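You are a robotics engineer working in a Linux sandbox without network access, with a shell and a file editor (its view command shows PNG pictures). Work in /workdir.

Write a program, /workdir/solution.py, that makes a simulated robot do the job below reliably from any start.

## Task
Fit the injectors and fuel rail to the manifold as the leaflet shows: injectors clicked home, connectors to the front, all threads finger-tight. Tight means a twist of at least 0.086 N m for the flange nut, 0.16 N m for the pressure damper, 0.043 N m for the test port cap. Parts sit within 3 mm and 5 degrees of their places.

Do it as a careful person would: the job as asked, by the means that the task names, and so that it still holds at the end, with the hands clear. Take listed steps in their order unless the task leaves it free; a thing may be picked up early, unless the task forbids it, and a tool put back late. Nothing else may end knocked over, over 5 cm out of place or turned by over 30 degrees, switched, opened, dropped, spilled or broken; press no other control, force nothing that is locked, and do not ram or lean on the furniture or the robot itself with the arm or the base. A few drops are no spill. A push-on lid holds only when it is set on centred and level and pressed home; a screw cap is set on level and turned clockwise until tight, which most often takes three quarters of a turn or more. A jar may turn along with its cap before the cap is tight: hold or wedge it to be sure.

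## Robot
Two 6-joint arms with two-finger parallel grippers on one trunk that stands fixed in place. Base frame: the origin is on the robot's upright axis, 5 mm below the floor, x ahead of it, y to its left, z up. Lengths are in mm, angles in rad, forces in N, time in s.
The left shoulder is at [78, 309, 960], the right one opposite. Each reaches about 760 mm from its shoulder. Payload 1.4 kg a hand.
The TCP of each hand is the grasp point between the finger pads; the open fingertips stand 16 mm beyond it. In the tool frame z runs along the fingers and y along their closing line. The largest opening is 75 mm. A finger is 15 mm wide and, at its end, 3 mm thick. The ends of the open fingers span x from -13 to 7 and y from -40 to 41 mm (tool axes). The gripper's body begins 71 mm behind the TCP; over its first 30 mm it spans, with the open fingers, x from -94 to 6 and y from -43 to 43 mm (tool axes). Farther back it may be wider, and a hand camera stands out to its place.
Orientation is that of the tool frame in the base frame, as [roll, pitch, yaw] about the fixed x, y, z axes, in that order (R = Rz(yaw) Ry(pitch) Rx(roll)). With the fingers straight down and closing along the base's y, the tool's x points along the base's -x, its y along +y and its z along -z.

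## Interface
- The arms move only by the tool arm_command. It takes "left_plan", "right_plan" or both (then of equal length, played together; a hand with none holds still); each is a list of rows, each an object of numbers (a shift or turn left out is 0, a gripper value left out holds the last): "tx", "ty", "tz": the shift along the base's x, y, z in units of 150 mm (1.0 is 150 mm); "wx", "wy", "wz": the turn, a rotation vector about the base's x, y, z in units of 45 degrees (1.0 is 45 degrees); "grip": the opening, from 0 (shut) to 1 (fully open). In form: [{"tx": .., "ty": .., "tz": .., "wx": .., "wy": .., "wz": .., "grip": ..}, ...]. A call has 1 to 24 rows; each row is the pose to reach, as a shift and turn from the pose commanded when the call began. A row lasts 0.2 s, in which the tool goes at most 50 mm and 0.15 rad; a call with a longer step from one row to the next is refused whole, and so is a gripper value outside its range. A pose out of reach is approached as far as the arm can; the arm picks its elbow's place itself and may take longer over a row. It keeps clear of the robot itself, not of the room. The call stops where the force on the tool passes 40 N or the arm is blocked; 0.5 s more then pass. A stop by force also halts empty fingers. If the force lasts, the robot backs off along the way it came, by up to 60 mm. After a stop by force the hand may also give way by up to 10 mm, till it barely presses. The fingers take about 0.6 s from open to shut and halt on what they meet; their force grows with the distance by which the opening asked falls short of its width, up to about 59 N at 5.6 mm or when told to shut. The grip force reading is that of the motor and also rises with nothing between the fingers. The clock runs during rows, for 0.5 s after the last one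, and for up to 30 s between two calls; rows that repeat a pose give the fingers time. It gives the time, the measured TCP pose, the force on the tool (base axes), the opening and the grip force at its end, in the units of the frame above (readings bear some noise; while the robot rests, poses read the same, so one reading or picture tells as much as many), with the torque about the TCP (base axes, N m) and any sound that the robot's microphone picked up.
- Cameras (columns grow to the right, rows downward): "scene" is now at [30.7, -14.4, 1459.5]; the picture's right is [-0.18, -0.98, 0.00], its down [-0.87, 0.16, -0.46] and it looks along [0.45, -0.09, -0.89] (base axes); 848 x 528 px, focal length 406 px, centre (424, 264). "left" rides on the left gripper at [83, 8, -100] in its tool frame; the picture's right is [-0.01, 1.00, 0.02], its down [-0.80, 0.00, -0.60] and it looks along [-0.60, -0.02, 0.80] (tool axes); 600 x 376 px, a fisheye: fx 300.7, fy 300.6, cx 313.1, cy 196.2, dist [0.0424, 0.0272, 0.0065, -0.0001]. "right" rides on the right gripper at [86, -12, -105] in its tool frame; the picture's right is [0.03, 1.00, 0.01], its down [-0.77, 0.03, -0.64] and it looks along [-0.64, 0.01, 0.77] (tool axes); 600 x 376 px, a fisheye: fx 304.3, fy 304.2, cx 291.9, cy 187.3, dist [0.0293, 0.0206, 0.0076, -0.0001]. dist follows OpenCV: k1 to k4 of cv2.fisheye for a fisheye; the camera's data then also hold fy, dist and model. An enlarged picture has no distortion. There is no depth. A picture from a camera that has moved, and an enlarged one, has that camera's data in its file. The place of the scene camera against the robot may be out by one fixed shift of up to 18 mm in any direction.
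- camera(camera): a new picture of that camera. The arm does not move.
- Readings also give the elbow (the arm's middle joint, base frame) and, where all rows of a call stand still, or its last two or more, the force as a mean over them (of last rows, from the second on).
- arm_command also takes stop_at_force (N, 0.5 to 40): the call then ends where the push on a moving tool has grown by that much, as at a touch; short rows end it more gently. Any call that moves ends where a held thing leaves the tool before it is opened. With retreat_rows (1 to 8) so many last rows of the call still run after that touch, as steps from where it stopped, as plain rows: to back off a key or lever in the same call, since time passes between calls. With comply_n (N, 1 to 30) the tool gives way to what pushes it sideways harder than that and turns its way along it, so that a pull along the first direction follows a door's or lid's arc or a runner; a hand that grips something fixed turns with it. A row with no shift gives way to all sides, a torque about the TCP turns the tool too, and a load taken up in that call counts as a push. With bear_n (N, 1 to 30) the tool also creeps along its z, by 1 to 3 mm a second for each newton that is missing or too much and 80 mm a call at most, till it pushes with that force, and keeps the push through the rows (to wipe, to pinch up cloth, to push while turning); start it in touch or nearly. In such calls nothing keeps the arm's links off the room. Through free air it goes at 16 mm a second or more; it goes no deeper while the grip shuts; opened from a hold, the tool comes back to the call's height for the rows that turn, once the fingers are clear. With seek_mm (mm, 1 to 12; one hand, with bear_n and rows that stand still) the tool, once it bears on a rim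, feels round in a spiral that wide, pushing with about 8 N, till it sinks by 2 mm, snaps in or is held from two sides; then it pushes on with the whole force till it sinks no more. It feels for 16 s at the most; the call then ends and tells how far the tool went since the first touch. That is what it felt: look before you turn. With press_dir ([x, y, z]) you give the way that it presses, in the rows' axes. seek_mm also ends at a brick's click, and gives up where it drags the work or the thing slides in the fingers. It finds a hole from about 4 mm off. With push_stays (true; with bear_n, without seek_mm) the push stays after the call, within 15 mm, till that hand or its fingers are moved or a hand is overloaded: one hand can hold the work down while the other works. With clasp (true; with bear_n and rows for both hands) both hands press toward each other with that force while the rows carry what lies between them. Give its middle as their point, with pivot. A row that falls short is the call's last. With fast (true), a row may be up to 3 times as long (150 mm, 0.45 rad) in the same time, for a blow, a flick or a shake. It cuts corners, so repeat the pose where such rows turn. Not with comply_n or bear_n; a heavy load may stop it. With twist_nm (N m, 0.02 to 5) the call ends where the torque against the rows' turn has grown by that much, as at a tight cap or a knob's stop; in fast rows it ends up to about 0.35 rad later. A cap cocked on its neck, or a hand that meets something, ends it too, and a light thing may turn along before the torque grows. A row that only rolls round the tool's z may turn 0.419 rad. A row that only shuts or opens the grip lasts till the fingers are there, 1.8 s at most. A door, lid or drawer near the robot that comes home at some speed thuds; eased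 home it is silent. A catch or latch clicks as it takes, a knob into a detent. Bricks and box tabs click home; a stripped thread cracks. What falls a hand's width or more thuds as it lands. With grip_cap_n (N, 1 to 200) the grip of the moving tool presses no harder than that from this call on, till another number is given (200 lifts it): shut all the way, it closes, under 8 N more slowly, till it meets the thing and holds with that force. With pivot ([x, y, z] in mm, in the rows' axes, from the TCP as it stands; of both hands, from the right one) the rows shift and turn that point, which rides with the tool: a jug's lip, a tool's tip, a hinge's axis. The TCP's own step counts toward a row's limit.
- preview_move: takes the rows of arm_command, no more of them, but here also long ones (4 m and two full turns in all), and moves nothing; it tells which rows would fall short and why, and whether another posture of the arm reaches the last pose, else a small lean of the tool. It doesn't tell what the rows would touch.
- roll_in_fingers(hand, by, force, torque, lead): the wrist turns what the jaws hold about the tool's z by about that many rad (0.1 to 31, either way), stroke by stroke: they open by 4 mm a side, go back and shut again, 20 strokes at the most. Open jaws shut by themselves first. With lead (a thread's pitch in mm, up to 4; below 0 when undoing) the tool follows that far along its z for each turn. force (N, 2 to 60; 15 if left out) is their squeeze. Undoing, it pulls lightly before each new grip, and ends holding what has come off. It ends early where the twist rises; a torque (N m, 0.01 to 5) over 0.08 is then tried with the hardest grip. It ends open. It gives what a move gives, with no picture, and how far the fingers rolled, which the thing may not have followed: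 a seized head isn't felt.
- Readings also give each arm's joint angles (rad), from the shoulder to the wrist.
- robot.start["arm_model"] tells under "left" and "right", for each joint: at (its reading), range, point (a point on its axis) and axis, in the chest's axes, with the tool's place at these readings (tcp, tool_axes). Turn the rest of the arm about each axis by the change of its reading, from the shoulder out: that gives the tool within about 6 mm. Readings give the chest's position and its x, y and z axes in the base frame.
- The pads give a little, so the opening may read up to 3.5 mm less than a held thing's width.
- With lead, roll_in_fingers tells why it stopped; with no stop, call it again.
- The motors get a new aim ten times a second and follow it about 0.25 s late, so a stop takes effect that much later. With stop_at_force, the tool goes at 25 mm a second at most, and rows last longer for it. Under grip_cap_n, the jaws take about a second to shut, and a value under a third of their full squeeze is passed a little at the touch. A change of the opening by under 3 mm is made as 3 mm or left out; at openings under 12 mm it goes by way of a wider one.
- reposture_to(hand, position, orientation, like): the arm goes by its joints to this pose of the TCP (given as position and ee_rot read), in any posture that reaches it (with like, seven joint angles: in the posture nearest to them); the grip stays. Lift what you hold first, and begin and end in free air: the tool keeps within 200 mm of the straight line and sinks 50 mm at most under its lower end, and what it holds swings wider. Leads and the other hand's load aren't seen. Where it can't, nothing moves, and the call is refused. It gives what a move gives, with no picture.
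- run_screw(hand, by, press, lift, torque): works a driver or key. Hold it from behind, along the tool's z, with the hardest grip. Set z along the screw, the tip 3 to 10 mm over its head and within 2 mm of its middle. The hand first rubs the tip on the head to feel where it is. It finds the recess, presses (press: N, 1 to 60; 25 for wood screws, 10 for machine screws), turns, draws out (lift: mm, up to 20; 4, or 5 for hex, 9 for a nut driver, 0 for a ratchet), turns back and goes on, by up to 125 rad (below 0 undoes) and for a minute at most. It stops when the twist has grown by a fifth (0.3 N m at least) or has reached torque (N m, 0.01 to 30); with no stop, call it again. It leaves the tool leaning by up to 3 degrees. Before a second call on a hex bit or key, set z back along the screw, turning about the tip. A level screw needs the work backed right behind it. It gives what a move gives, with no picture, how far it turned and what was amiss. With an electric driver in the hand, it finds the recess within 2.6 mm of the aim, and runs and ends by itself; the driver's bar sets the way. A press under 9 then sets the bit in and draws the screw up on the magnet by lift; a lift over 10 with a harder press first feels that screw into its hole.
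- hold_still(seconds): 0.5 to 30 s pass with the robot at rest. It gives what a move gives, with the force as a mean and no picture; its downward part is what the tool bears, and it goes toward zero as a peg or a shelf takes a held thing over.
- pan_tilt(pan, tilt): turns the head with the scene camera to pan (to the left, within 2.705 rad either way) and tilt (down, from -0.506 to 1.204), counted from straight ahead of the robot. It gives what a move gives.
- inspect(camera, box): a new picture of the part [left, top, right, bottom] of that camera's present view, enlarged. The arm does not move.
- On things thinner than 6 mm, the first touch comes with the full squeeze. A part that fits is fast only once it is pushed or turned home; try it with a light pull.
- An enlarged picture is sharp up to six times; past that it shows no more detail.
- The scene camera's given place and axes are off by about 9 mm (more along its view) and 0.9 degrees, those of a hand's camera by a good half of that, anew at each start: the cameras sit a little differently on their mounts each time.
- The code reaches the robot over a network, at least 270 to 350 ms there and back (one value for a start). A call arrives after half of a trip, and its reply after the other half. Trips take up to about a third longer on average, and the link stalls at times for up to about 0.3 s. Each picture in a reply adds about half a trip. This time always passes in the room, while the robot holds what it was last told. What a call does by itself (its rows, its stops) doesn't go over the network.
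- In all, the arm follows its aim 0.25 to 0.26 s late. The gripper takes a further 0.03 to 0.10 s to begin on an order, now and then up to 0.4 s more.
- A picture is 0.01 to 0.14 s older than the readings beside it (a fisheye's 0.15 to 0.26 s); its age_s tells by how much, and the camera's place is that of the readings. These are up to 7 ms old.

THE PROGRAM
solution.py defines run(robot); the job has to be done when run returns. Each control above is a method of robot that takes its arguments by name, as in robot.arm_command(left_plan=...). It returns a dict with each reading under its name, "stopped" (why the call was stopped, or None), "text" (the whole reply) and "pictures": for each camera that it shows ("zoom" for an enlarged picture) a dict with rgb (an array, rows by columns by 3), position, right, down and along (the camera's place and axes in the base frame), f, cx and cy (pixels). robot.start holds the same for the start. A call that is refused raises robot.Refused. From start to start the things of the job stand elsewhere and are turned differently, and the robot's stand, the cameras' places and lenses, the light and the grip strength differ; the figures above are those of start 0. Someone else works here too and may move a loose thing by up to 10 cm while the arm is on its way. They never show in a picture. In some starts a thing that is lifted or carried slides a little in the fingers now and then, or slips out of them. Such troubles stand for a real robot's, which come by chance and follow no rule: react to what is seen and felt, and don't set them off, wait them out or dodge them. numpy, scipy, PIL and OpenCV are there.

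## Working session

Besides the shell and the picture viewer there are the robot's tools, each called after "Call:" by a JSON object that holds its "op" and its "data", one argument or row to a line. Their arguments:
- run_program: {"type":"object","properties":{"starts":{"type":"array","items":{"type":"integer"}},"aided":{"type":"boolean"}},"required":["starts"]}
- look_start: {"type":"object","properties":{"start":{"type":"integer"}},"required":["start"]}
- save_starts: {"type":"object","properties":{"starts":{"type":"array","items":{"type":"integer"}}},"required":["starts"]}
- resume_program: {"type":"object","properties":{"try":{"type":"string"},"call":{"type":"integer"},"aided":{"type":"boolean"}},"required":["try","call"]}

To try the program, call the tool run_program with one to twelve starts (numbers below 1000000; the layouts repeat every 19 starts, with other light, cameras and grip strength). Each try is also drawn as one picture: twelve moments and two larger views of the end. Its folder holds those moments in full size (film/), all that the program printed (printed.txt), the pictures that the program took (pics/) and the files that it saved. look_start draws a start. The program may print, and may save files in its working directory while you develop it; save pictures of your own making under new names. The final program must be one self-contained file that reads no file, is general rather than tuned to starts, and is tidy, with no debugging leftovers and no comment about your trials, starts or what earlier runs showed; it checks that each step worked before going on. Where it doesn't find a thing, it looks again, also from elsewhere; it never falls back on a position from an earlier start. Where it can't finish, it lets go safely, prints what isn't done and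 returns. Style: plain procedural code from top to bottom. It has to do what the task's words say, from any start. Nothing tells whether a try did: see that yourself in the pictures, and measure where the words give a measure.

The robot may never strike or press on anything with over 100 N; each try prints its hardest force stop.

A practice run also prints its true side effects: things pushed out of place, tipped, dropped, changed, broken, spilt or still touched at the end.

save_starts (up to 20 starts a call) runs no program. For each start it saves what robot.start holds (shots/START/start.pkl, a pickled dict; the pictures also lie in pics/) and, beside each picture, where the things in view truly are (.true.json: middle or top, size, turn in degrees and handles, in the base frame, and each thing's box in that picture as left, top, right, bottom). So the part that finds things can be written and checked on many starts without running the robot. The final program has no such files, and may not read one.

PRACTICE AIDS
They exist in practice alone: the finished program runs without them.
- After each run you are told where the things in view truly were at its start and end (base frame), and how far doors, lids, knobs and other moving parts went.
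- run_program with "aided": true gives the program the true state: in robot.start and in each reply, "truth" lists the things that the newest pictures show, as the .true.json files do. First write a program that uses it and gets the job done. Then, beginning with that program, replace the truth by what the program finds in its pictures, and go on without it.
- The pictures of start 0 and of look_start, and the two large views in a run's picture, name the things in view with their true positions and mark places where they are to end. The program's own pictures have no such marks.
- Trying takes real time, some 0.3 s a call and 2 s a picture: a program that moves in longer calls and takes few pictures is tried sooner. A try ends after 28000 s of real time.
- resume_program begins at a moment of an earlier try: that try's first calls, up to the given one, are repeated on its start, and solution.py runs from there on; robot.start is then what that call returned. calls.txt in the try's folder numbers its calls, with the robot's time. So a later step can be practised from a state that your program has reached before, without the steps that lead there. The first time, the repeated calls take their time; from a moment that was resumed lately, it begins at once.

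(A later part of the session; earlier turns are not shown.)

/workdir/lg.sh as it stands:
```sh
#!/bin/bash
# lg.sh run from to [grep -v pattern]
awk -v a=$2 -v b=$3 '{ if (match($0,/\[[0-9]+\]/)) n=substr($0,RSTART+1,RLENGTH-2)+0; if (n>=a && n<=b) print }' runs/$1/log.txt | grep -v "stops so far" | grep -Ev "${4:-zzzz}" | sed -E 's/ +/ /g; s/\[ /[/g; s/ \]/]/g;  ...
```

```bash
cd /workdir && ./lg.sh 052_start122 235 445 "held|hover|bear|press|let up|glide" | head -70
```

```text
 [235] locate seal o43 q=0.5 n=541 [-1.8 1. 0.9 0.6 0.6 0.] [-151.2 200.9 1.2]
[239] shut pad [-152.8 200.3 10.4] F [-1.4 -2.3 1.1] w 17.3 g 34.6
[253] text: the right tool went since the first touch: [0.0, 0.0, -2.9]
 [258] locate seal o47 q=0.5 n=483 [0.1 0.3 0.4 -0.2 -0.5 0.] [0.1 -131.6 47.8]
[258] CHECK seal [0.1 -131.6 47.8] tilt [-0.5 0.2] yaw 100.2 TRUE [0.3 -131.5] foot 48 yaw -101
[258] CHECKPOINT 04 real 508
[262] PLAN injector [42.0 245.2 5.] -> [163.1 -25.9 4.6] right cost 9.6 width 27 tilts 48 48 az 15 50 NUDGE real 554
 [267] locate injector o48 q=0.5 n=392 [1.2 0.1 0.5 0.1 -0.4 -0.8] [43.3 245.4 5.5]
 [270] locate injector o49 q=0.4 n=361 [-1.4 1.5 0.2 0.0 0.4 -113.8] [41.9 246.9 5.7]
[272] shut pad [51.1 256.1 67.6] F [-2.3 -2.7 0.8] w 12.5 g 50.8
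[277] text: right hand out of reach, approached as far as the arm can: row 11 (row 11: joint 4 at its end (1 is at the shoulder); short by 4.0 mm and 0.0 rad)
Trouble: the injector is not between the fingers
[278] TROUBLE the injector is not between the fingers ['fetch_early:1935', 'bring:1878', 'nudge:1842', 'line_up:1714', 'lift:1672', 'check_grip:1588', 'lose:1561']
[279] PLAN nut [168.8 -41.5 0.1] -> [60. -240. 0.] right cost 7.4 width 21.8 tilts 38 38 az -15 -25 SHIFT real 589
 [284] locate nut o51 q=0.6 n=341 [1.1 -1.4 0.1 0.0 0.0 3.0] [170. -43. 0.2]
[284] PLAN nut [170. -43. 0.2] -> [59.9 -240. 0.0] right cost 8.5 width 21.8 tilts 41 41 az -14 6 SHIFT real 602
 [287] locate nut o52 q=0.5 n=320 [0.2 1.4 0.1 -0.0 0.0 -0.4] [170.2 -41.6 0.4]
[294] shut pad [171.3 -42.5 6.5] F [-6.1 -2.3 1.7] w 12.3 g 24.9
 [305] identify nut o53 score=0.5 q=0.5 share=1.0 [63.0 -239.8 0.6] axis [0. -0. 1.]
[308] PLAN cap [140.0 -135.3 0.0] -> [60. -280. 0.] right cost 5.0 width 21.8 tilts 25 25 az -10 -40 SHIFT real 653
 [311] locate cap o54 q=0.6 n=227 [0.0 0.4 -0.7 -0.0 0.0 0.] [140.0 -134.9 -0.7]
[319] shut pad [143.4 -135.5 9.3] F [1.7 0.6 2.3] w 13.8 g 24.8
 [330] identify cap o55 score=0.6 q=0.6 share=1.0 [61.0 -279.2 0.2] axis [0. 0. 1.]
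 [338] identify injector o56 score=0.4 q=0.4 share=1.0 [238.4 -91.9 10.1] axis [-0.5 0.8 0.0]
 [340] identify injector o57 score=0.3 q=0.4 share=0.9 [-105.8 267.9 23.6] axis [0.0 -1. 0.0]
 [349] identify injector o58 score=0.4 q=0.4 share=1.0 [237.9 -95.4 12.1] axis [-0.5 0.8 -0.0]
[349] PLAN injector [-3.4 245.3 5.0] -> [0. 132. 40.3] left cost 0.2 width 27 tilts 20 20 az -93 -10 final real 772
 [354] locate injector o59 q=0.6 n=520 [-0.3 -1.1 0.4 -0.0 -0.1 0.8] [-3.7 244.1 5.4]
 [358] locate injector o60 q=0.5 n=521 [-0.5 -1.2 0.1 0.0 -0.0 -0.1] [-4.2 242.8 5.6]
[361] shut pad [-4.9 242.1 66.7] F [-0.0 0.8 -0.1] w 12.2 g 51.2
[376] text: heard: snap
 [382] locate injector o63 q=0.5 n=528 [0.8 0.0 0.5 0.0 0.2 -0.3] [0.8 132.0 40.8]
[382] CHECK injector [0.8 132.0 40.8] tilt [0.2 -0.0] yaw 179.6 TRUE [-9.8 132.3] foot 40 yaw -90
[382] CHECKPOINT 05 real 818
[384] PLAN injector [88.4 245.1 5.0] -> [0. 44. 40.3] left cost 0.8 width 27 tilts 32 32 az -79 -0 final real 822
 [387] locate injector o64 q=0.6 n=499 [-0.3 -0.6 1. -0.0 -0.1 -0.9] [88.0 244.5 6.0]
 [393] locate injector o65 q=0.5 n=503 [-0.2 -2.0 0.2 0.1 0.0 -0.3] [87.7 242.4 6.2]
[395] shut pad [88.3 242.5 69.7] F [-2.9 1.5 -0.2] w 12.3 g 50.7
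Trouble: the arm was stopped on its way
[397] TROUBLE the arm was stopped on its way ['fit_part:1917', 'bring:1880', 'set_down:1762', 'travel:861', 'swing_to:2228', 'swing_to:846']
Trouble: the injector is not between the fingers
[397] TROUBLE the injector is not between the fingers ['check_grip:1588', 'lose:1561']
[407] PLAN injector [89.3 245.3 5.0] -> [0. 44. 40.3] left cost 3.0 width 27 tilts 36 36 az -77 10 final real 865
 [411] locate injector o66 q=0.6 n=496 [-0.1 -0.5 0.7 -0.1 0.0 2.2] [89.2 244.8 5.8]
 [414] locate injector o67 q=0.5 n=479 [-0.4 -0.3 -0.2 -0.0 -0.0 0.0] [88.7 244.4 5.5]
[415] shut pad [89.2 244.5 67.1] F [0.4 0.1 1.9] w 12.2 g 50.6
[432] text: heard: snap
 [438] locate injector o71 q=0.5 n=494 [0.5 0.6 0.4 0.0 0.1 -0.5] [0.5 44.6 41.4]
[438] CHECK injector [0.5 44.6 41.4] tilt [0.1 -0.0] yaw 179.4 TRUE [-8.4 44.1] foot 40 yaw -90
[438] CHECKPOINT 06 real 915
[440] PLAN injector [237.9 -95.4 12.1] -> [0. -44. 40.3] left cost inf width 27 tilts 95 44 az -243 -180 final real 945
Trouble: there is no grip for the injector
[440] TROUBLE there is no grip for the injector ['fit_part:1917', 'bring:1872', 'plan_next:1553']
[440] PLAN injector [237.9 -95.4 12.1] -> [0. -44. 40.3] left cost inf width 27 tilts 95 44 az -243 -180 final real 983
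Trouble: there is no grip for the injector
[440] TROUBLE there is no grip for the injector ['fit_part:1917', 'bring:1872', 'plan_next:1553']
[440] PLAN injector [237.9 -95.4 12.1] -> [0. -44. 40.3] left cost inf width 27 tilts 95 44 az -243 -180 final real 1015
Trouble: there is no grip for the injector
[440] TROUBLE there is no grip for the injector ['fit_part:1917', 'bring:1872', 'plan_next:1553']
[440] PLAN injector [237.9 -95.4 12.1] -> [0. -44. 40.3] left cost inf width 27 tilts 95 44 az -243 -180 final real 1058
Trouble: there is no grip for the injector
[440] TROUBLE there is no grip for the injector ['fit_part:1917', 'bring:1872', 'plan_next:1553']
[440] PLAN injector [237.9 -95.4 12.1] -> [0. -44. 40.3] left cost inf width 27 tilts 95 44 az -243 -180 final real 1101
Trouble: there is no grip for the injector
[440] TROUBLE there is no grip for the injector ['fit_part:1917', 'bring:1872', 'plan_next:1553']
[440] PLAN injector [237.9 -95.4 12.1] -> [0. -44. 40.3] left cost inf width 27 tilts 95 44 az -243 -180 final real 1138
Trouble: there is no grip for the injector
[440] TROUBLE there is no grip for the injector ['fit_part:1917', 'bring:1872', 'plan_next:1553']
Giving up: a step went wrong too often
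Not fitted: injector, injector, spacer, spacer, rail, nut, nut, cap, damper
```

```bash
cd /workdir && ./lg.sh 052_start122 272 278; ./lg.sh 052_start122 395 397; python dev/mont.py 3 520 1.3 runs/052_start122/o048* runs/052_start122/o049* runs/052_start122/o050*; sed -n 1,400p src/30_fit.py | grep -n "def plug_turn" -A32
```

```text
[272] shut pad [51.1 256.1 67.6] F [-2.3 -2.7 0.8] w 12.5 g 50.8
 [276] held injector o50 q=0.27/0.2 n=514 [0.0 -1.5 -1.6 -93.7 1.8 -84.9] w 12.5 
[276] hover err [2.4 -1.9 -9.5 -0.5 -1.3 -126.5]
[277] stopped: stopped in row 11 (right hand): the held thing left the tool
[277] text: right hand out of reach, approached as far as the arm can: row 11 (row 11: joint 4 at its end (1 is at the shoulder); short by 4.0 mm and 0.0 rad)
Trouble: the injector is not between the fingers
[278] TROUBLE the injector is not between the fingers ['fetch_early:1935', 'bring:1878', 'nudge:1842', 'line_up:1714', 'lift:1672', 'check_grip:1588', 'lose:1561']
[395] shut pad [88.3 242.5 69.7] F [-2.9 1.5 -0.2] w 12.3 g 50.7
[397] stopped: stopped in row 1 (left hand): the held thing left the tool
Trouble: the arm was stopped on its way
[397] TROUBLE the arm was stopped on its way ['fit_part:1917', 'bring:1880', 'set_down:1762', 'travel:861', 'swing_to:2228', 'swing_to:846']
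Trouble: the injector is not between the fingers
[397] TROUBLE the injector is not between the fingers ['check_grip:1588', 'lose:1561']
188:def plug_turn(T, pic, blockers):
189-    """The turn about its axis that takes the connector of an injector at T to where the picture has its edges and its black hood."""
190-    eye, middle = pic['T'][:3, 3], apply(T, UP * 45)
191-    scale, blockers = pic['f'] / norm(middle - eye), in_line(blockers, eye, middle, 32)
192-    shrink = max(1, round(scale / 2))
193-    maps, turns, scores = edge_maps(pic, shrink), np.arange(-180, 180, 3) * DEG, []
194-    hood = apply(PLUG_FRAME, [(x, y, z) for x in (19, 22.5, 26) for y in (-6, -2, 2, 6) for z in (-3, 3)])
195-    for turn in turns:
196-        pose = T @ frame(R=rz(turn))
197-        shape = moved({**SHAPES['injector'], 'edges': PLUG['edges']}, pose)
198-        P, tangent = outline(shape, pic, blockers, scale)
199-        uv, normal, _ = linearise(pic, P, tangent, middle)
200-        u, v = np.minimum((uv + 0.5) / shrink, np.array(maps.shape[:0:-1]) - 1).astype(int).T
201-        edges = (maps[np.round(heading(normal.T) * 8 / np.pi).astype(int) % 8, v, u] - 0.03).sum()
202-        P = apply(pose, hood)
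203-        u, v = project(pic, P[shows(pic, P, blockers + shape['solids'][2:])]).round().astype(int).T
204-        black = np.clip((4.45 - tones(pic)[v, u].max(-1)) / 0.2, -1, 1).sum()
205-        scores.append(edges + black / 4 - min(3, abs(turn) / (3 * DEG)) + 10 * min(0, P[:, 2].min() + 3))
206-    return turns[np.argmax(scores)]
207-
208-
209-def fit_kind(kind, T, pic, prior, pivot, blockers, tries=3):
210-    """As search, for a part of a kind. An injector may be turned any way about its axis."""
211-    fit = search(SHAPES[kind], T, [pic], prior, pivot, blockers, tries)
212-    turn = plug_turn(fit.T, pic, blockers) if kind == 'injector' and fit.count else 0
213-    return search(SHAPES[kind], T @ frame(R=rz(turn)), [pic], prior, pivot, blockers, tries) if abs(turn) > 4 * DEG else fit
214-
215-
216-def loose(mm, degrees, R=np.eye(3)):
217-    """A prior of so many mm and degrees along and about the axes R."""
218-    return np.kron(np.eye(2), R) @ np.diag(np.r_[np.ones(3) * mm, np.ones(3) * degrees * DEG])
219-
220-
```

View /workdir/pics/v.png

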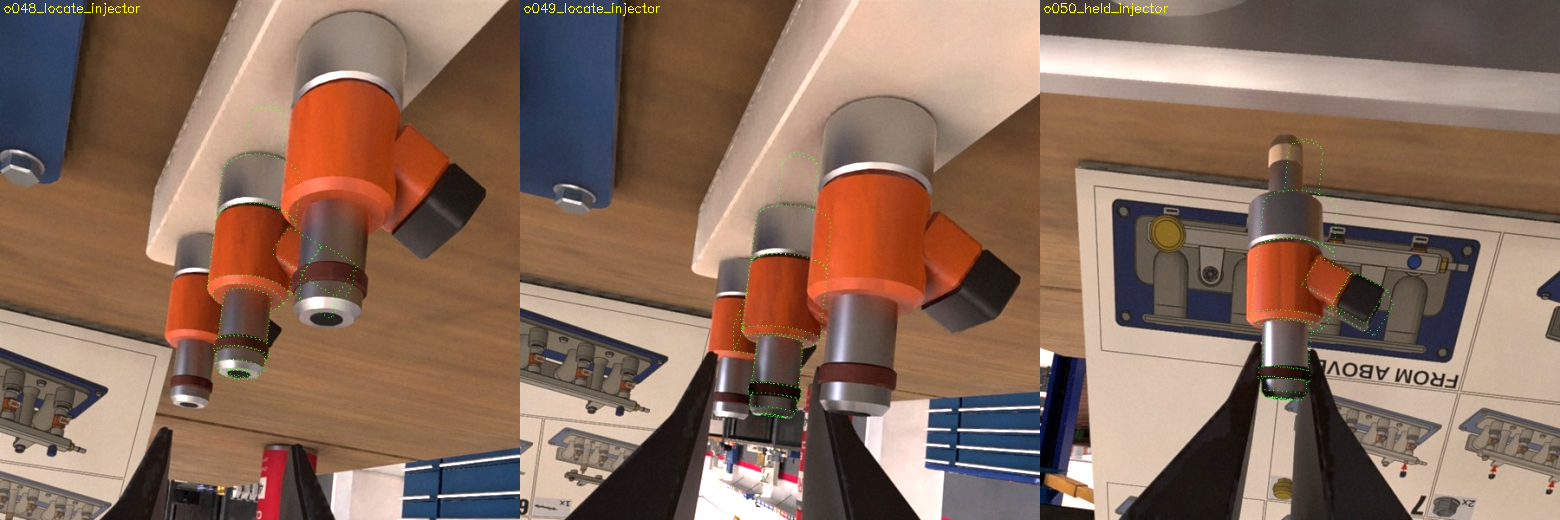

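```bash
cd /workdir && ./lg.sh 052_start114 600 730 "hover|bear|press|let up|glide|Trouble:" | head -40; echo; ./lg.sh 052_start111 460 590 "hover|bear|press|let up|glide|Trouble:" | head -30;  sed -n 1,200p src/20_shapes.py | grep -n "'rail'" -A10 | head -30
```

```text
 [600] locate rail o99 q=0.5 n=406 [0.4 -0.8 0.3 -0.1 -0.1 -0.1] [-105.8 -10.9 5.3]
 [604] locate rail o100 q=0.5 n=649 [-0.9 2.1 -0.2 0.0 0.1 0.1] [-106.7 -8.8 5.1]
[606] shut pad [-106.2 -9.0 28.4] F [0.4 -0.7 0.2] w 21.6 g 58.8
[610] text: heard: thud
[611] XDROP 1 rail 6/9 [3. 4. 157.]
[611] CHECKPOINT d01 real 1103
[611] TROUBLE the rail is not between the fingers ['fit_part:1917', 'bring:1880', 'set_down:1768', 'line_up:1703', 'check_grip:1588', 'lose:1561']
 [616] locate rail o101 q=0.2 n=240 [-0.0 0.6 -0.2 1.4 -0.9 -0.1] [-0.0 0.6 99.3]
 [617] locate rail o102 q=0.2 n=236 [-0.2 -0.8 0.3 -2.0 -0.0 0.1] [-0.2 -0.8 103.9]
 [618] locate rail o103 q=0.2 n=233 [-0.4 -1.5 -1.1 -3.4 0.5 0.2] [-0.4 -1.5 106.4]
 [619] locate rail o104 q=0.2 n=201 [-0.0 0.1 -0.1 0.5 0.4 -0.0] [-0.0 0.1 111.4]
[624] PLAN rail [-53.5 -0.6 0.0] -> [-99.9 320.0 0.4] left cost 7.0 width 29 tilts 22 22 az -91 69 SHIFT real 1223
 [629] locate rail o105 q=0.6 n=358 [0.4 0.7 0.1 0.0 -0.0 -0.0] [-53.1 0.0 0.2]
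 [632] locate rail o106 q=0.6 n=388 [-0.1 -0.4 0.0 0.0 0.1 0.] [-53.3 -0.4 0.2]
[633] shut pad [-53.5 -1.1 18.3] F [0.1 0.8 2.6] w 21.6 g 59.3
[646] PLAN rail [-101.5 320.5 -0.1] -> [0. 0. 99.6] left cost 1.5 width 36 tilts 44 44 az 69 -90 final real 1273
 [650] locate rail o107 q=0.6 n=440 [-0.3 -0.2 0.2 -0.1 -0.0 0.0] [-101.8 320.2 0.0]
 [653] locate rail o108 q=0.5 n=678 [-0.2 -0.7 0.1 0.1 0.2 -0.1] [-102.1 319.4 0.1]
[656] shut pad [-101.3 319.7 24.9] F [-0.1 -0.8 0.6] w 21.6 g 59.1
[659] XDROP 2 rail 9/38 [-41. 228. 140.]
[661] CHECKPOINT d02 real 1291
[661] TROUBLE the rail is not between the fingers ['fit_part:1917', 'bring:1880', 'set_down:1768', 'line_up:1703', 'check_grip:1588', 'lose:1561']
 [665] locate rail o109 q=0.1 n=384 [-0.3 1.2 -1.8 2.0 -0.8 0.4] [-0.3 1.2 97.7]
 [666] locate rail o110 q=0.1 n=391 [0.7 2.5 -0.5 6.6 -2.4 -1.1] [0.7 2.5 103.0]
 [667] locate rail o111 q=0.0 n=392 [-0.4 1.4 -0.0 2.8 1.2 -0.0] [-0.4 1.4 107.5]
 [668] locate rail o112 q=0.1 n=358 [0.4 -0.2 4.1 -1.3 2.6 0.1] [0.4 -0.2 115.7]
[674] PLAN rail [-84.6 279.1 7.1] -> [0. 0. 99.6] right cost 3.5 width 36 tilts 57 48 az 45 90 final real 1333
 [679] learn q=0.6 n=49 |x|=0.6 [0.3 -0.4 0.0 -0.0 0.0 -0.0] sd [0.9 0.5 0.5] REJECTED
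 [679] learn q=0.7 n=47 |x|=0.5 [1.2 -0.2 -0.1 -0.1 0.1 0.0] sd [2.3 1.1 1.0] REJECTED
 [680] locate rail o113 q=0.4 n=583 [2.6 0.5 0.2 -0.9 0.1 -0.8] [-81.9 279.7 7.3]
 [686] locate rail o114 q=0.2 n=731 [-1.1 2.9 -0.1 1.2 -0.6 0.8] [-83.1 282.6 7.2]
[687] shut pad [-91.5 290.8 25.5] F [1.3 3.2 2.9] w 21.6 g 59.2
 [692] held rail o115 q=0.31/0.2 n=611 [-0.9 -0.3 0.3 0.0 -1.4 0.2] w 21.6 
 [697] held rail o116 q=0.36/0.3 n=611 [-0.3 -0.3 0.1 0.3 -0.0 -0.4] w 21.6 
 [701] held rail o117 q=0.36/0.3 n=606 [-0.4 -0.0 0.5 0.0 0.1 -0.2] w 21.6 
[704] text: the right tool went since the first touch: [0.3, 5.5, -15.2]
 [709] locate rail o118 q=0.4 n=656 [0.0 0.8 -1.1 -0.3 0.1 0.0] [0.0 0.8 98.4]
[709] CHECK rail [0.0 0.8 98.4] tilt [0.1 0.3] yaw 0.1 TRUE [-19.9 -16.5] foot 99 yaw 90
[709] CHECKPOINT 11 real 1387
[711] PLAN nut [-11.1 344.3 0.0] -> [38. 88. 134.6] left cost 2.5 width 27 tilts 48 48 az -46 30 final real 1397

 [460] locate rail o83 q=0.4 n=547 [-1.4 1.6 0.0 -0.0 0.0 0.1] [-107.2 -8.6 5.3]
[462] shut pad [-107.6 -8.0 27.9] F [-1.8 -1.9 0.1] w 21.6 g 54.8
[466] text: heard: thud
[467] XDROP 1 rail 5/9 [-10. 7. 162.]
[468] CHECKPOINT d01 real 831
[468] TROUBLE the rail is not between the fingers ['fit_part:1917', 'bring:1880', 'set_down:1768', 'line_up:1703', 'check_grip:1588', 'lose:1561']
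 [473] locate rail o84 q=0.1 n=320 [-0.7 0.8 -0.1 2.1 0.3 -0.4] [-0.7 0.8 99.4]
 [474] locate rail o85 q=0.0 n=295 [-0.4 -0.3 0.8 -1.0 2.0 0.2] [-0.4 -0.3 104.4]
 [475] locate rail o86 q=0.0 n=295 [0.2 0.0 -0.2 0.0 -1.1 0.0] [0.2 0.0 107.3]
 [476] locate rail o87 q=0.0 n=294 [2.1 0.4 0.0 1.1 -4.9 -0.3] [2.1 0.4 111.6]
[481] PLAN rail [-69.6 -2.2 2.8] -> [-149.9 240.3 2.4] left cost 4.8 width 29 tilts 5 5 az -92 88 SHIFT real 984
 [485] locate rail o88 q=0.5 n=293 [1.8 4.4 0.0 0.0 -0.0 0.3] [-67.7 2.1 2.8]
 [488] locate rail o89 q=0.6 n=241 [-0.2 -1.5 -0.0 -0.3 -0.0 -0.0] [-68. 0.5 2.8]
[491] shut pad [-67.4 2.3 21.0] F [0.8 0.7 -0.9] w 21.9 g 54.2
[504] PLAN rail [-176.5 233.4 21.7] -> [56.3 436.9 3.6] left cost 10.8 width 29 tilts 3 72 az -90 -48 SHIFT real 1108
 [508] locate rail o90 q=0.3 n=299 [1.1 0.5 -0.0 0.1 -0.0 -1.4] [-175.3 234.0 21.7]
[508] TROUBLE the rail is no longer where it was ['fit_part:1917', 'bring:1874', 'look_again:1578', 'lose:1561']
 [581] learn q=0.0 n=0 |x|=0.0 [0. 0. 0. 0. 0. 0.] sd [1.4 1.4 1.4] REJECTED
 [581] learn q=0.0 n=0 |x|=0.0 [0. 0. 0. 0. 0. 0.] sd [3.5 3.6 3.4] REJECTED
[582] TROUBLE no rail is to be found ['fit_part:1916']
67:       + [('rail', frame((0, 0, RAIL_HOME)))]
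68-       + [('nut', frame((x, y, 134.6))) for x, y in STUDS]
69-       + [('cap', frame((0, 130, 137.9))), ('damper', frame((0, -136, 137.9)))])
70-
71-
72-def manifold_shape():
73-    parts = [slab(-30.3, 109, -195.1, 195.1, [(0, 0), (0, 6.8), (0.5, 7.3)], 8.3),
74-             slab(-18, 58, -172, 172, [(0, 7.3), (0, 16.5), (1.6, 18.1)], 14.2),
75-             slab(92, 102.2, -161.3, 161.3, [(0, 23.5), (0, 69.7), (3, 72.8)]),
76-             slab(-71.3, 108.7, 226.7, 263.2, [(0, 0), (0.2, 23.5)], 5.3),
77-             slab(-126.5, -85.5, -92.9, 74.1, [(0, 0), (0, 1.8)])]
--
132:    'rail': rail_shape()}
133-SIZES = {'seal': (11, 12), 'spacer': (9.4, 25.1), 'cap': (7.4, 15.8), 'nut': (8.7, 10.7), 'damper': (19.6, 37.4),
134:         'injector': (10.6, 72.4), 'rail': (11, 46.3)}  # radius and height
135-LOW = ('seal', 'nut', 'cap')
136-
137-
```

```bash
cd /workdir && python dev/mont.py 3 600 1.3 runs/052_start114/o113* runs/052_start114/o116* runs/052_start114/o118* runs/052_start111/o089* runs/052_start111/o090* runs/052_start111/s_end.jpg; sed -n 96,131p src/20_shapes.py
```

```text
    parts = [loft([section(-158.1, 8, 7, 1.5), section(-155.1, 11, 10, 3), section(155.1, 11, 10, 3), section(158.1, 8, 7, 1.5)])]
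    parts += [lathe([(10.9, 0), (10.9, 12.8)], 0, y) for y in BOSSES]
    a = np.linspace(-1.43, 1.43, 13)
    for x, y in STUDS:
        tab = [(11, y - 13.9)] + list(zip(x + 12 * np.cos(a), y + 12 * np.sin(a))) + [(11, y + 13.9)]
        hole = lathe([(4.6, 33.2), (4.6, 33.7)], x, y, 24)
        parts += [loft([[(*p, z) for p in tab] for z in (28.9, 33.7)]), {'edges': hole['edges'][24:48], 'solids': []}]
    parts += [lathe([(9.55, 34.5), (9.55, 37.9)], 0, -136), lathe([(6.85, 37.9), (6.85, 45), (5.5, 46.3)], 0, -136),
              lathe([(6.4, 34.5), (6.4, 37.1)], 0, 130, 6), lathe([(3.9, 37.1), (3.9, 44.6), (2.9, 45.5)], 0, 130, 24)]
    inlet = join(lathe([(8, 158.1), (8, 164.4)], n=6), lathe([(4, 164.4), (4, 188.4)], n=24))
    return join(*parts, moved(inlet, frame((0, 0, 24.5), rx(-np.pi / 2))))


def finger_shape(opening):
    """Both fingers, in the tool's frame."""
    sections = [(-55, 3.2, 24.2, -80), (-30, 1.8, 13.9, -45.5), (-12.4, 0.7, 6.6, -29.7), (4, 0, 3.8, -16.2), (16, 0, 1.7, -4.7)]
    return join(*[loft([[(x, s * (opening / 2 + y), z) for x, y in [(7, inner), (7, outer), (back, (inner + outer) / 2), (back, inner)][::s]]
                        for z, inner, outer, back in sections]) for s in (-1, 1)])


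MANIFOLD = manifold_shape()
LEAFLET = moved(slab(0, 297, -210, 210, [(0, -4), (0, 0)]), frame(UP * 4, ry(-np.pi / 3)))
STAND = slab(-124, -88, -90, 71, [(0, 0), (0, 25)])['solids']
# An injector has its origin at the tip of its nozzle, and its connector points along x.
PLUG_FRAME = frame((0, 0, 35.9), ry(-0.484))
PLUG = moved(join(slab(8, 17.5, -7.9, 7.9, [(0, -4.1), (0, 4.1)]), slab(17.5, 27.6, -7.3, 7.3, [(0, -4.85), (0, 4.85)])), PLUG_FRAME)
PALM = hull([[x, y, z] for x in (9, -94) for y in (-80, 80) for z in (-53, -110)])
SHAPES = {
    'seal': lathe([(10.45, 0), (10.95, 0.5), (10.95, 11.25), (10.25, 11.95), (6.1, 11.95), (5.2, 11.05)]),
    'spacer': lathe([(9, 0), (9.4, 0.4), (9.4, 24.4), (8.7, 25.1), (5.5, 25.1), (4.5, 24.1)]),
    'cap': lathe([(7.35, 0), (7.35, 15), (6.65, 15.75)]),
    'nut': join(lathe([(8.55, 0), (8.55, 2.15)]), lathe([(7.4, 2.15), (7.4, 9.7), (6.6, 10.5)], n=6), lathe([(4.6, 10.4), (4.6, 10.5)], n=24)),
    'damper': join(lathe([(11.9, 0), (11.9, 13.2)], n=6),
                   lathe([(18, 13.2), (18, 19.8), (19.6, 19.8), (19.6, 23.3), (17.6, 23.8), (17.6, 33.3), (14.1, 37.4)])),
    'injector': join(PLUG, lathe([(3.9, 0), (4.9, 1.5), (4.9, 18.5), (10.4, 18.5), (10.4, 31.7), (10.6, 31.7), (10.6, 50.7), (9, 52.2), (6.25, 52.2),
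                                  (6.25, 64.6), (7, 64.6), (7, 67.3), (6.25, 67.3), (6.25, 70.7), (5.1, 72.4), (3, 72.4), (2.9, 72.2)])),
```

View /workdir/pics/v.png

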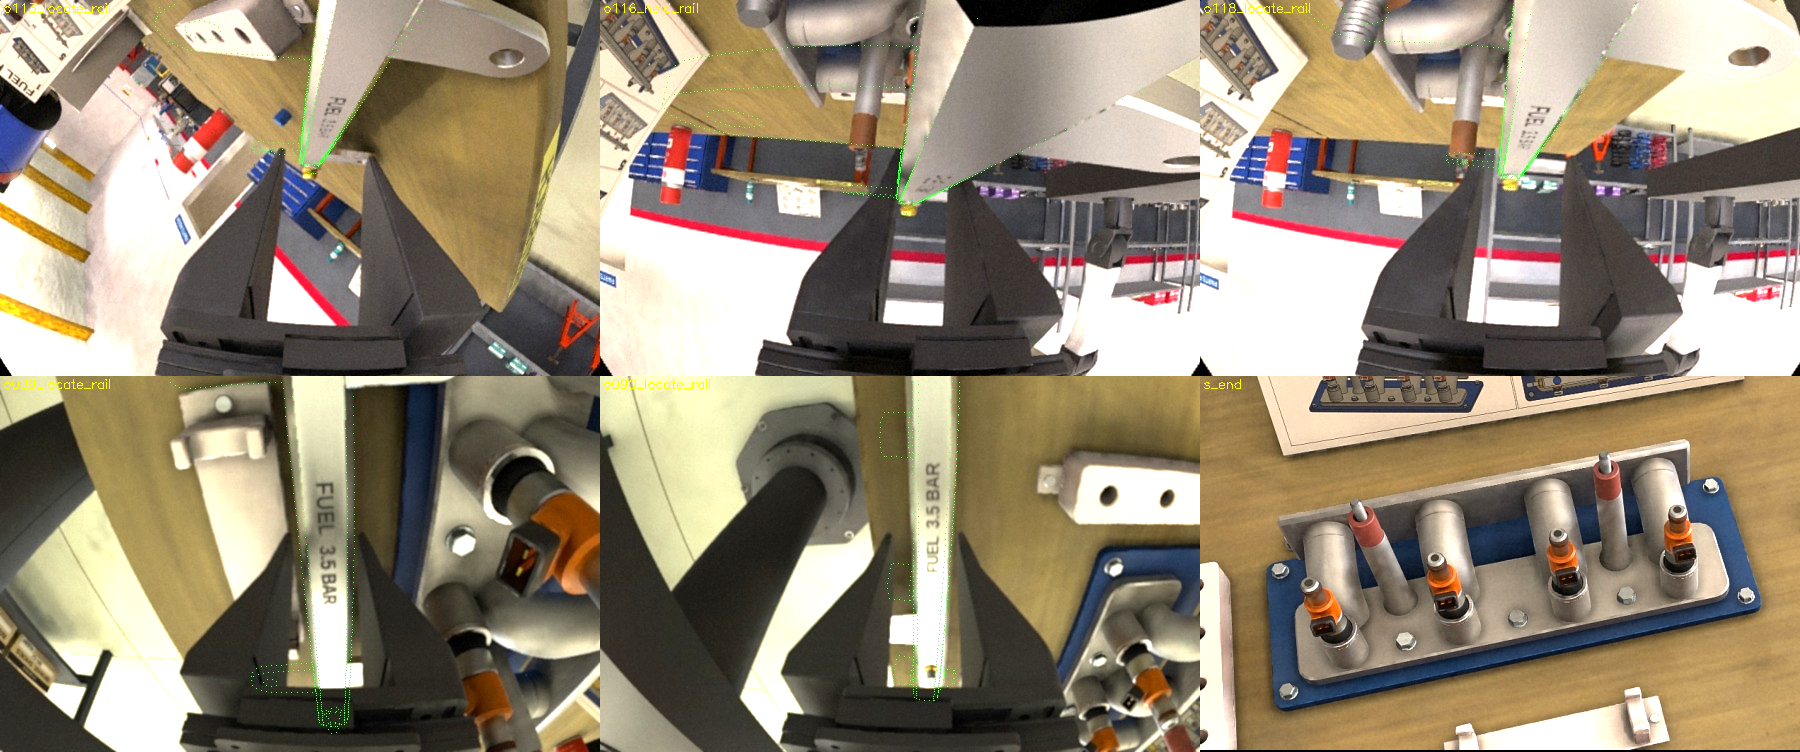

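```bash
cd /workdir && sed -n 1,187p src/30_fit.py
```

```text
# ---------------------------------------------------------------- fitting shapes to pictures

def project(pic, P):
    x, y, z = apply(inv(pic['T']), np.atleast_2d(P)).T
    if 'dist' in pic:
        r = np.hypot(x, y) + 1e-9
        t = np.arctan2(r, z)
        s = t * (1 + sum(k * t ** (2 * i + 2) for i, k in enumerate(pic['dist']))) / r
    else:
        s = 1 / np.maximum(z, 1e-3)
    return np.c_[pic['cx'] + pic['f'] * s * x, pic['cy'] + pic.get('fy', pic['f']) * s * y]


def rays(pic, uv):
    x, y = ((np.atleast_2d(uv) - [pic['cx'], pic['cy']]) / [pic['f'], pic.get('fy', pic['f'])]).T
    z = np.ones_like(x)
    if 'dist' in pic:
        t = r = np.hypot(x, y) + 1e-9
        for _ in range(10):
            t = r / (1 + sum(k * t ** (2 * i + 2) for i, k in enumerate(pic['dist'])))
        z = r / np.tan(t)
    return unit(np.c_[x, y, z]) @ pic['T'][:3, :3].T


def inside(pic, uv, margin=4):
    return np.all((uv > margin) & (uv < np.array(pic['rgb'].shape[1::-1]) - 1 - margin), axis=1)


def hidden(P, eye, solids):
    """Which points have a solid between them and the eye."""
    length = norm(eye - P, axis=1)
    way = (eye - P) / length[:, None]
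    out = np.zeros(len(P), bool)
    for planes, middle, size in solids:
        to = middle - P
        along = (to * way).sum(1)
        i = np.flatnonzero(~out & ((to ** 2).sum(1) - along ** 2 < size ** 2) & (along > -size))
        if len(i):
            height = P[i] @ planes[:, :3].T + planes[:, 3] + 0.25
            rate = way[i] @ planes[:, :3].T
            t = -height / np.where(abs(rate) < 1e-9, 1e-9, rate)
            enter = np.maximum(np.where(rate <= -1e-9, t, -1e9).max(1), 0.8)
            out[i] = enter < np.minimum(np.where(rate > -1e-9, t, 1e9).min(1), length[i])
    return out


def shows(pic, P, solids, margin=4):
    """Which points are to be seen in a picture."""
    seen = inside(pic, project(pic, P), margin) & ((P - pic['T'][:3, 3]) @ pic['T'][:3, 2] > 0)
    seen[seen] = ~hidden(P[seen], pic['T'][:3, 3], solids)
    return seen


def outline(shape, pic, blockers=(), spacing=4.0):
    """Points and tangents on those edges of a shape that the picture shows, a few pixels apart."""
    a, b, n1, n2 = shape['edges'].transpose(1, 0, 2)
    eye = pic['T'][:3, 3]
    view = unit(eye - (a + b) / 2)
    f1, f2 = (n1 * view).sum(1), (n2 * view).sum(1)
    i = np.flatnonzero((f1 * f2 < 0) | (((n1 * n2).sum(1) < 0.87) & (np.maximum(f1, f2) > 0)))
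    pixels = norm(unit(a[i] - eye) - unit(b[i] - eye), axis=1) * pic['f']
    ends = np.cumsum(pixels)
    marks = np.arange(spacing / 2, ends[-1] if len(i) else 0, spacing)
    k = np.searchsorted(ends, marks)
    share, i = 1 - (ends[k] - marks) / pixels[k], i[k]
    P = a[i] + share[:, None] * (b[i] - a[i])
    keep = np.flatnonzero(inside(pic, project(pic, P)) & ((P - eye) @ pic['T'][:3, 2] > 5))
    keep = keep[~hidden(P[keep], eye, shape['solids'] + list(blockers))]
    return P[keep], unit(b - a)[i[keep]]


def tones(pic):
    if 'tones' not in pic:
        pic['tones'] = cv2.GaussianBlur(np.log(pic['rgb'].astype(np.float32) + 20), (0, 0), 0.8)
    return pic['tones']


def lookup(image, uv):
    uv = uv.astype(np.float32)
    return cv2.remap(image, uv[..., 0], uv[..., 1], cv2.INTER_LINEAR, borderMode=cv2.BORDER_REPLICATE)


def linearise(pic, P, tangent, pivot):
    """Pixels, edge normals, and the pixels' rates of change with a shift and a turn about pivot."""
    uv = project(pic, P)
    D = np.stack([(project(pic, P + 0.01 * e) - uv) / 0.01 for e in np.eye(3)], 2)
    t = unit(np.einsum('nij,nj->ni', D, tangent))
    return uv, np.c_[-t[:, 1], t[:, 0]], np.concatenate([D, np.cross((P - pivot)[:, None], D)], 2)


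def edge_peaks(pic, uv, normal, reach):
    """Offsets and strengths of the picture's edges across each edge point of a shape."""
    d = np.arange(-reach - 2, reach + 3)
    side = np.c_[normal[:, 1], -normal[:, 0]]
    strips = [lookup(tones(pic), uv[:, None] + d[:, None] * normal[:, None] + s * side[:, None]) for s in (-1.5, 0, 1.5)]
    mean = sum(strips) / 3
    across = norm(mean[:, 2:] - mean[:, :-2], axis=2) / 2
    along = norm(strips[2] - strips[0], axis=2)[:, 2:-2] / 3
    low, mid, high = across[:, :-2], across[:, 1:-1], across[:, 2:]
    peak = (mid > low) & (mid >= high)
    offset = d[2:-2] + peak * (high - low) / (2 * np.maximum(2 * mid - low - high, 1e-6))
    return offset, peak * mid ** 2 / (mid ** 2 + 0.04 ** 2 + 6 * along ** 2)


def refine(shape, T, pics, prior, pivot, blockers=(), x=np.zeros(6)):
    """Fits the pose T of a shape to the edges in pictures. prior is the root of the covariance of its shift and turn about pivot."""
    for width in (3, 2, 1.3, 0.9):
        placed = moved(shape, twist(prior @ x, pivot) @ T)
        found = []
        for pic in pics:
            P, tangent = outline(placed, pic, blockers)
            if len(P):
                uv, normal, rate = linearise(pic, P, tangent, pivot + (prior @ x)[:3])
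                found.append((np.einsum('ni,nij->nj', normal, rate) @ prior, *edge_peaks(pic, uv, normal, int(3 * width + 1))))
        if not found:
            return SimpleNamespace(T=T, quality=0.0, count=0, x=0 * x, spread=prior @ prior.T)
        J, offset, strength = map(np.concatenate, zip(*found))
        step = 0 * x
        for _ in range(8):
            near = strength * np.exp(-0.5 * ((offset - (J @ step)[:, None]) / width) ** 2)
            weight = 1 / (near.sum(1) + 0.25) / (3 * width) ** 2
            normal = J.T @ (J * (weight * near.sum(1))[:, None]) + np.eye(6)
            step = np.linalg.solve(normal, J.T @ (weight * (near * offset).sum(1)) - x)
        x = x + step
    return SimpleNamespace(T=twist(prior @ x, pivot) @ T, quality=near.max(1).mean(), count=len(near), x=x, spread=prior @ inv(normal) @ prior.T)


def edge_maps(pic, shrink):
    """Edge strength in eight directions, in the picture made smaller by shrink."""
    key = ('maps', shrink)
    if key not in pic:
        small = cv2.GaussianBlur(cv2.resize(tones(pic), None, fx=1 / shrink, fy=1 / shrink, interpolation=cv2.INTER_AREA), (0, 0), 0.5)
        gx, gy = cv2.Sobel(small, -1, 1, 0) / 8, cv2.Sobel(small, -1, 0, 1) / 8
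        xx, yy, xy = (gx * gx).sum(2), (gy * gy).sum(2), (gx * gy).sum(2)
        maps = []
        for a in np.arange(8) * np.pi / 8:
            across = xx * np.cos(a) ** 2 + yy * np.sin(a) ** 2 + xy * np.sin(2 * a)
            m = (across / (across + 0.05 ** 2 + 6 * (xx + yy - across))).astype(np.float32)
            maps.append(cv2.GaussianBlur(m, (0, 0), 0.8) - 0.6 * cv2.GaussianBlur(m, (0, 0), 4))
        pic[key] = np.array(maps)
    return pic[key]


def search(shape, T, pics, prior, pivot, blockers=(), tries=3):
    """As refine, from a rough guess: samples poses, narrows them down from coarse to fine and refines the best few."""
    random = np.random.default_rng(0)
    placed, views = moved(shape, T), []
    for pic in pics:
        P, tangent = outline(placed, pic, blockers)
        if len(P) > 5:
            few = random.permutation(len(P))[:100 * tries]
            uv, normal, rate = linearise(pic, P[few], tangent[few], pivot)
            views.append((pic, uv, np.round(heading(normal.T) * 8 / np.pi).astype(int) % 8, rate @ prior))
    if not views:
        return refine(shape, T, pics, prior, pivot, blockers)
    rates = np.concatenate([view[3].reshape(-1, 6) for view in views])
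    power, axes = np.linalg.eigh(2 * rates.T @ rates / len(rates))
    pixels = np.sqrt(np.maximum(power, 1e-9))
    X = random.normal(size=(1000 * tries, 6))
    for shrink in [s for s in (8, 4, 4, 2, 2, 1, 1) if s <= max(1, pixels.max() / 3)]:
        score = -0.004 * (X ** 2).sum(1)
        for pic, uv, turn, rate in views:
            maps = edge_maps(pic, shrink)
            at = (((uv + 0.5).astype(np.float32) + (X @ rate.reshape(-1, 6).T).astype(np.float32).reshape(len(X), -1, 2)) / shrink).astype(int)
            score += maps[turn, np.clip(at[..., 1], 0, maps.shape[1] - 1), np.clip(at[..., 0], 0, maps.shape[2] - 1)].mean(1) / len(views)
        X, kept = X[np.argsort(-score)[:400]], []
        while len(X) and len(kept) < 25:
            kept.append(X[0])
            X = X[norm((X - X[0]) @ axes * pixels, axis=1) > 1.2 * shrink]
        kept = np.array(kept)
        scatter = (random.normal(size=(500 * tries, 6)) * np.minimum(0.7 * shrink / pixels, 0.5)) @ axes.T
        X = np.r_[kept, kept[(random.random(len(scatter)) ** 2 * len(kept)).astype(int)] + scatter]
    starts = [kept[0]]
    for x in kept:
        if len(starts) < tries and norm((np.array(starts) - x) @ axes * pixels, axis=1).min() > 4:
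            starts.append(x)
    return max([refine(shape, T, pics, prior, pivot, blockers, x) for x in starts], key=lambda fit: fit.quality)


def in_line(solids, eye, point, radius):
    """Those solids that may hide something within a radius of a point."""
    def apart(middle):
        along = np.clip((middle - point) @ unit(eye - point), 0, norm(eye - point))
        return norm(middle - point - along * unit(eye - point))
    return [solid for solid in solids if apart(solid[1]) < solid[2] + radius]
```

```bash
cd /workdir && sed -n 62,205p src/40_arm.py; cat dev/x2.py
```

```text
    return frame(W.reading[hand + '_position'], Rotation.from_euler('xyz', W.reading[hand + '_ee_rot']).as_matrix())


def opening(hand):
    return W.reading[hand + '_gripper_width']


def push(hand):
    return np.array(W.reading[hand + '_ft_force'])


def drift_of(hand):
    return np.arange(len(W.x))[BLOCK[hand]][18:24]


def bench(x=None):
    x = W.x if x is None else x
    return frame(x[:3], rz(x[3]))


def footing(hand, x):
    """The base frame as an arm has it, in the bench frame."""
    return inv(bench(x)) @ twist(x[BLOCK[hand]][30:36], shoulder(hand))


def joint_errors(hand, q, x):
    offset, slope, sag = x[BLOCK[hand]][:18].reshape(3, 6)
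    return offset + slope * (q - MID_JOINTS) + sag * forward(hand, q)[1]


def stretched(q):
    return np.clip((0.85 - q[..., 2]) / 0.35, 0, 1.1)


def overreach(hand, swing, x):
    """How much farther than it should an arm reaches with its elbow straight, and which way."""
    return x[BLOCK[hand]][36] + x[BLOCK[hand]][37] * (swing - 0.5), rz(-SIDE[hand] * swing) @ [1, 0, 0.15]


def tool_at(hand, q, x):
    """Where the tool truly is at the joint readings q, under the state x."""
    amount, way = overreach(hand, q[..., 0], x)
    return footing(hand, x) @ frame((stretched(q) * amount)[..., None] * way) @ forward(hand, q + joint_errors(hand, q, x))[0] @ twist(x[BLOCK[hand]][18:24])


def tool(hand, x=None):
    """Where the tool truly is now; the pose reads finer than the joints do."""
    q = joints(hand)
    return tool_at(hand, q + np.eye(6)[0] * W.slack[hand], W.x if x is None else x) @ inv(forward(hand, q)[0]) @ read_pose(hand)


def rough_joints(hand, T):
    """About the joint readings for each of the poses T."""
    T = inv(footing(hand, W.x)) @ T
    amount, way = overreach(hand, inverse(hand, T)[..., 0], W.x)
    return inverse(hand, frame(np.maximum(0, -amount)[..., None] * way) @ T) - joint_errors(hand, MID_JOINTS, W.x)


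def joints_for(hand, T):
    """The joint readings at which the tool is truly at T."""
    q = rough_joints(hand, T)
    for _ in range(3):
        here, *near = tool_at(hand, q + 1e-5 * np.eye(7, 6, -1), W.x)
        step = np.linalg.solve(np.array([gap(here, pose) for pose in near]).T / 1e-5, gap(here, T))
        q = q + step / max(1, 10 * abs(step).max(), -step[2] / max(q[2] - 0.35, 1e-6))
    return q


def mount(hand, x=None):
    return W.mounts[hand] @ twist((W.x if x is None else x)[BLOCK[hand]][24:30])


def eye(camera, x=None):
    x = W.x if x is None else x
    return inv(bench(x)) @ W.head @ twist(x[4:10]) if camera == 'scene' else tool(camera, x) @ mount(camera, x)


def stated_pose(pic):
    return frame(pic['position'], Rotation.from_matrix(np.c_[pic['right'], pic['down'], pic['along']]).as_matrix())


def command(name, **arguments):
    """Calls the robot, keeps its readings and forgets as much of each tool's drift as its move calls for."""
    before = {hand: joints(hand) for hand in SIDE}
    pushed = {hand: push(hand) for hand in SIDE}
    try:
        W.reading = {**W.reading, **getattr(W.robot, name)(**arguments)}
    except W.robot.Refused as refusal:
        raise Trouble(f'the robot refused a call: {refusal}')
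    for hand in SIDE:
        if W.held[hand] and 'snap' in W.reading['text']:
            W.held[hand].clicked = True
        W.slack[hand] = np.clip(W.slack[hand] - joints(hand)[0] + before[hand][0], -PLAY, PLAY)
        if hand + '_plan' in arguments or arguments.get('hand') == hand:
            far = np.exp(-norm(joints(hand) - before[hand]) / 0.8)
            load = norm(push(hand) - pushed[hand])
            kept = 0.75 * far
            drift = drift_of(hand)
            W.x[drift] *= far
            W.P[drift] *= kept
            W.P[:, drift] *= kept
            W.P[drift, drift] += ((1 - kept ** 2) * (1 + 3 * stretched(joints(hand))) + (load / 6) ** 2) * DRIFT ** 2
    return W.reading


def snap(camera, point=None, span=0):
    """A picture, enlarged to span mm around point if one is given."""
    if point is None:
        pic = command('camera', camera=camera)['pictures'][camera]
    else:
        lens, T = W.lenses[camera], eye(camera)
        size = np.array(lens['rgb'].shape[1::-1])
        half = np.clip(lens['f'] * span / norm(point - T[:3, 3]), 60, size[1]) / 2 * np.array([size[0] / size[1] if camera == 'scene' else 1, 1])
        middle = np.clip(project({**lens, 'T': T}, point)[0], half, size - half)
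        pic = command('inspect', camera=camera, box=[int(v) for v in np.r_[middle - half, middle + half]])['pictures']['zoom']
    if camera in SIDE:  # a joint may have crept since the last move
        T = stated_pose(pic) @ inv(W.mounts[camera])
        W.reading[camera + '_position'], W.reading[camera + '_ee_rot'] = T[:3, 3], Rotation.from_matrix(T[:3, :3]).as_euler('xyz')
    return {**pic, 'T': eye(camera)}


def learn(where, shape, pic, pivot, blockers, least=0.3):
    """Updates the state from a picture of a shape; where(x) is the camera's pose in the shape's frame under the state x."""
    seen_from = where(W.x)
    steps = np.diag(STATE_SPREAD * 1e-4 + 1e-12)
    J = np.array([untwist(seen_from @ inv(where(W.x + step)), pivot) / step.sum() for step in steps]).T
    S = J @ W.P @ J.T + loose(0.1, 0.02) ** 2
    fit = search(shape, np.eye(4), [{**pic, 'T': seen_from}], np.linalg.cholesky(S), pivot, blockers)
    good = fit.quality > least and fit.count > 60 and norm(fit.x) < 7
    DEBUG('learn', fit, pivot, good)
    if good:
        gain = W.P @ J.T @ inv(S)
        for _ in range(3):
            W.x = W.x + gain @ untwist(fit.T @ where(W.x) @ inv(seen_from), pivot)
        W.P = W.P - gain @ (S - fit.spread) @ gain.T
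    return good


def own_hand(hand):
    """The solids of a hand, which hide things from its camera."""
    solids = finger_shape(opening(hand) - 1)['solids'] + finger_shape(opening(hand) + 2)['solids'] + [PALM]
    return moved({'edges': np.zeros((0, 4, 3)), 'solids': solids}, tool(hand))['solids']


X = SimpleNamespace(rnd=None, n=0)
real_swing = swing_to
def swing_to(hand, q, width=None):
    part = W.held[hand]
    if X.rnd is None and part: X.rnd = np.random.default_rng(int(abs(W.x[0]) * 1000))
    if not (part and part.carry.final and X.rnd.random() < DROPS.get(part.kind, 0)): return real_swing(hand, q, width)
    DROPS[part.kind] -= 1
    path = route(hand, joints(hand), q, carried_points(hand, opening(hand)))
    k = int(X.rnd.integers(min(4, len(path) - 1), min(12, len(path)))); w = opening(hand) + 8
    start = read_pose(hand)
    command('arm_command', **{hand + '_plan': [row(gap(start, forward(hand, p)[0]), w if i >= k else None) for i, p in enumerate(path[:k + 3])]})
    set_jaws(hand, 0, 10); X.n += 1; say('XDROP', X.n, part.kind, f'{k}/{len(path)}', apply(tool(hand), PAD).round())
    if len(path) > k + 3: follow(hand, path[k + 3:])
    checkpoint(f'd{X.n:02d}')
```

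```bash
cd /workdir && sed -n 50,61p src/40_arm.py; grep -n "def \|^D\b" dev/dbg.py | head -40; grep -h "XDROP . rail" runs/052*/log.txt | wc -l; sed -n 612,628p runs/052_start114/calls.txt | cut -c1-110
```

```text
    return np.stack([-s * swing, lift, elbow, pitch - lift - elbow, np.pi / 2 + s * np.arcsin(np.clip(left[..., 2], -1, 1)),
                     -s * np.arctan2(left[..., 0], left[..., 1])], -1)


def joints(hand):
    """The joint readings, the first of them as finely as the pose tells it."""
    q = np.delete(np.array(W.reading[hand + '_joint angles'], float), 2)
    wrist = apply(read_pose(hand), (-44, 0, -166.7)) - shoulder(hand)
    return np.r_[q[0] + wrap(-SIDE[hand] * heading(wrist) - q[0], np.pi), q[1:]]


def read_pose(hand):
4:D = SimpleNamespace(seen={}, n=0, calls=0, pics=[], t0=time.time())
6:def deg(x): return np.r_[x[:3], np.degrees(x[3:])]
7:def overlay(name, pic, shape, solids=()):
14:def truth_of(part, T=None):
22:def DEBUG(what, fit, *a):
47:D.troubles = []
48:def say(*a): print(f'[{D.calls}]', *a)
50:    def __init__(self, robot): self.robot, self.start, self.Refused = robot, robot.start, getattr(robot, 'Refused', KeyError)
51:    def __getattr__(self, name):
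52:        def call(**k):
65:def checkpoint(name):
69:def restore(robot, path):
74:def tell(hand, label=''):
79:def true_bench(truth):
83:def true_parts(truth, M):
94:def begin_aided(robot):
108:def show_state(M=None):
116:D.log = []
118:def print(*a, **k):
19
612 1058.9 s arm_command
613 1061.6 s arm_command
614 1063.0 s arm_command
615 1063.4 s camera
616 1064.1 s camera
617 1064.8 s camera
618 1065.4 s camera
619 1066.0 s camera
620 1072.3 s arm_command
621 1072.7 s inspect
622 1082.7 s arm_command
623 1083.0 s camera
624 1083.8 s camera
625 1118.1 s arm_command
626 1124.5 s arm_command
627 1125.5 s arm_command
628 1125.9 s camera
```

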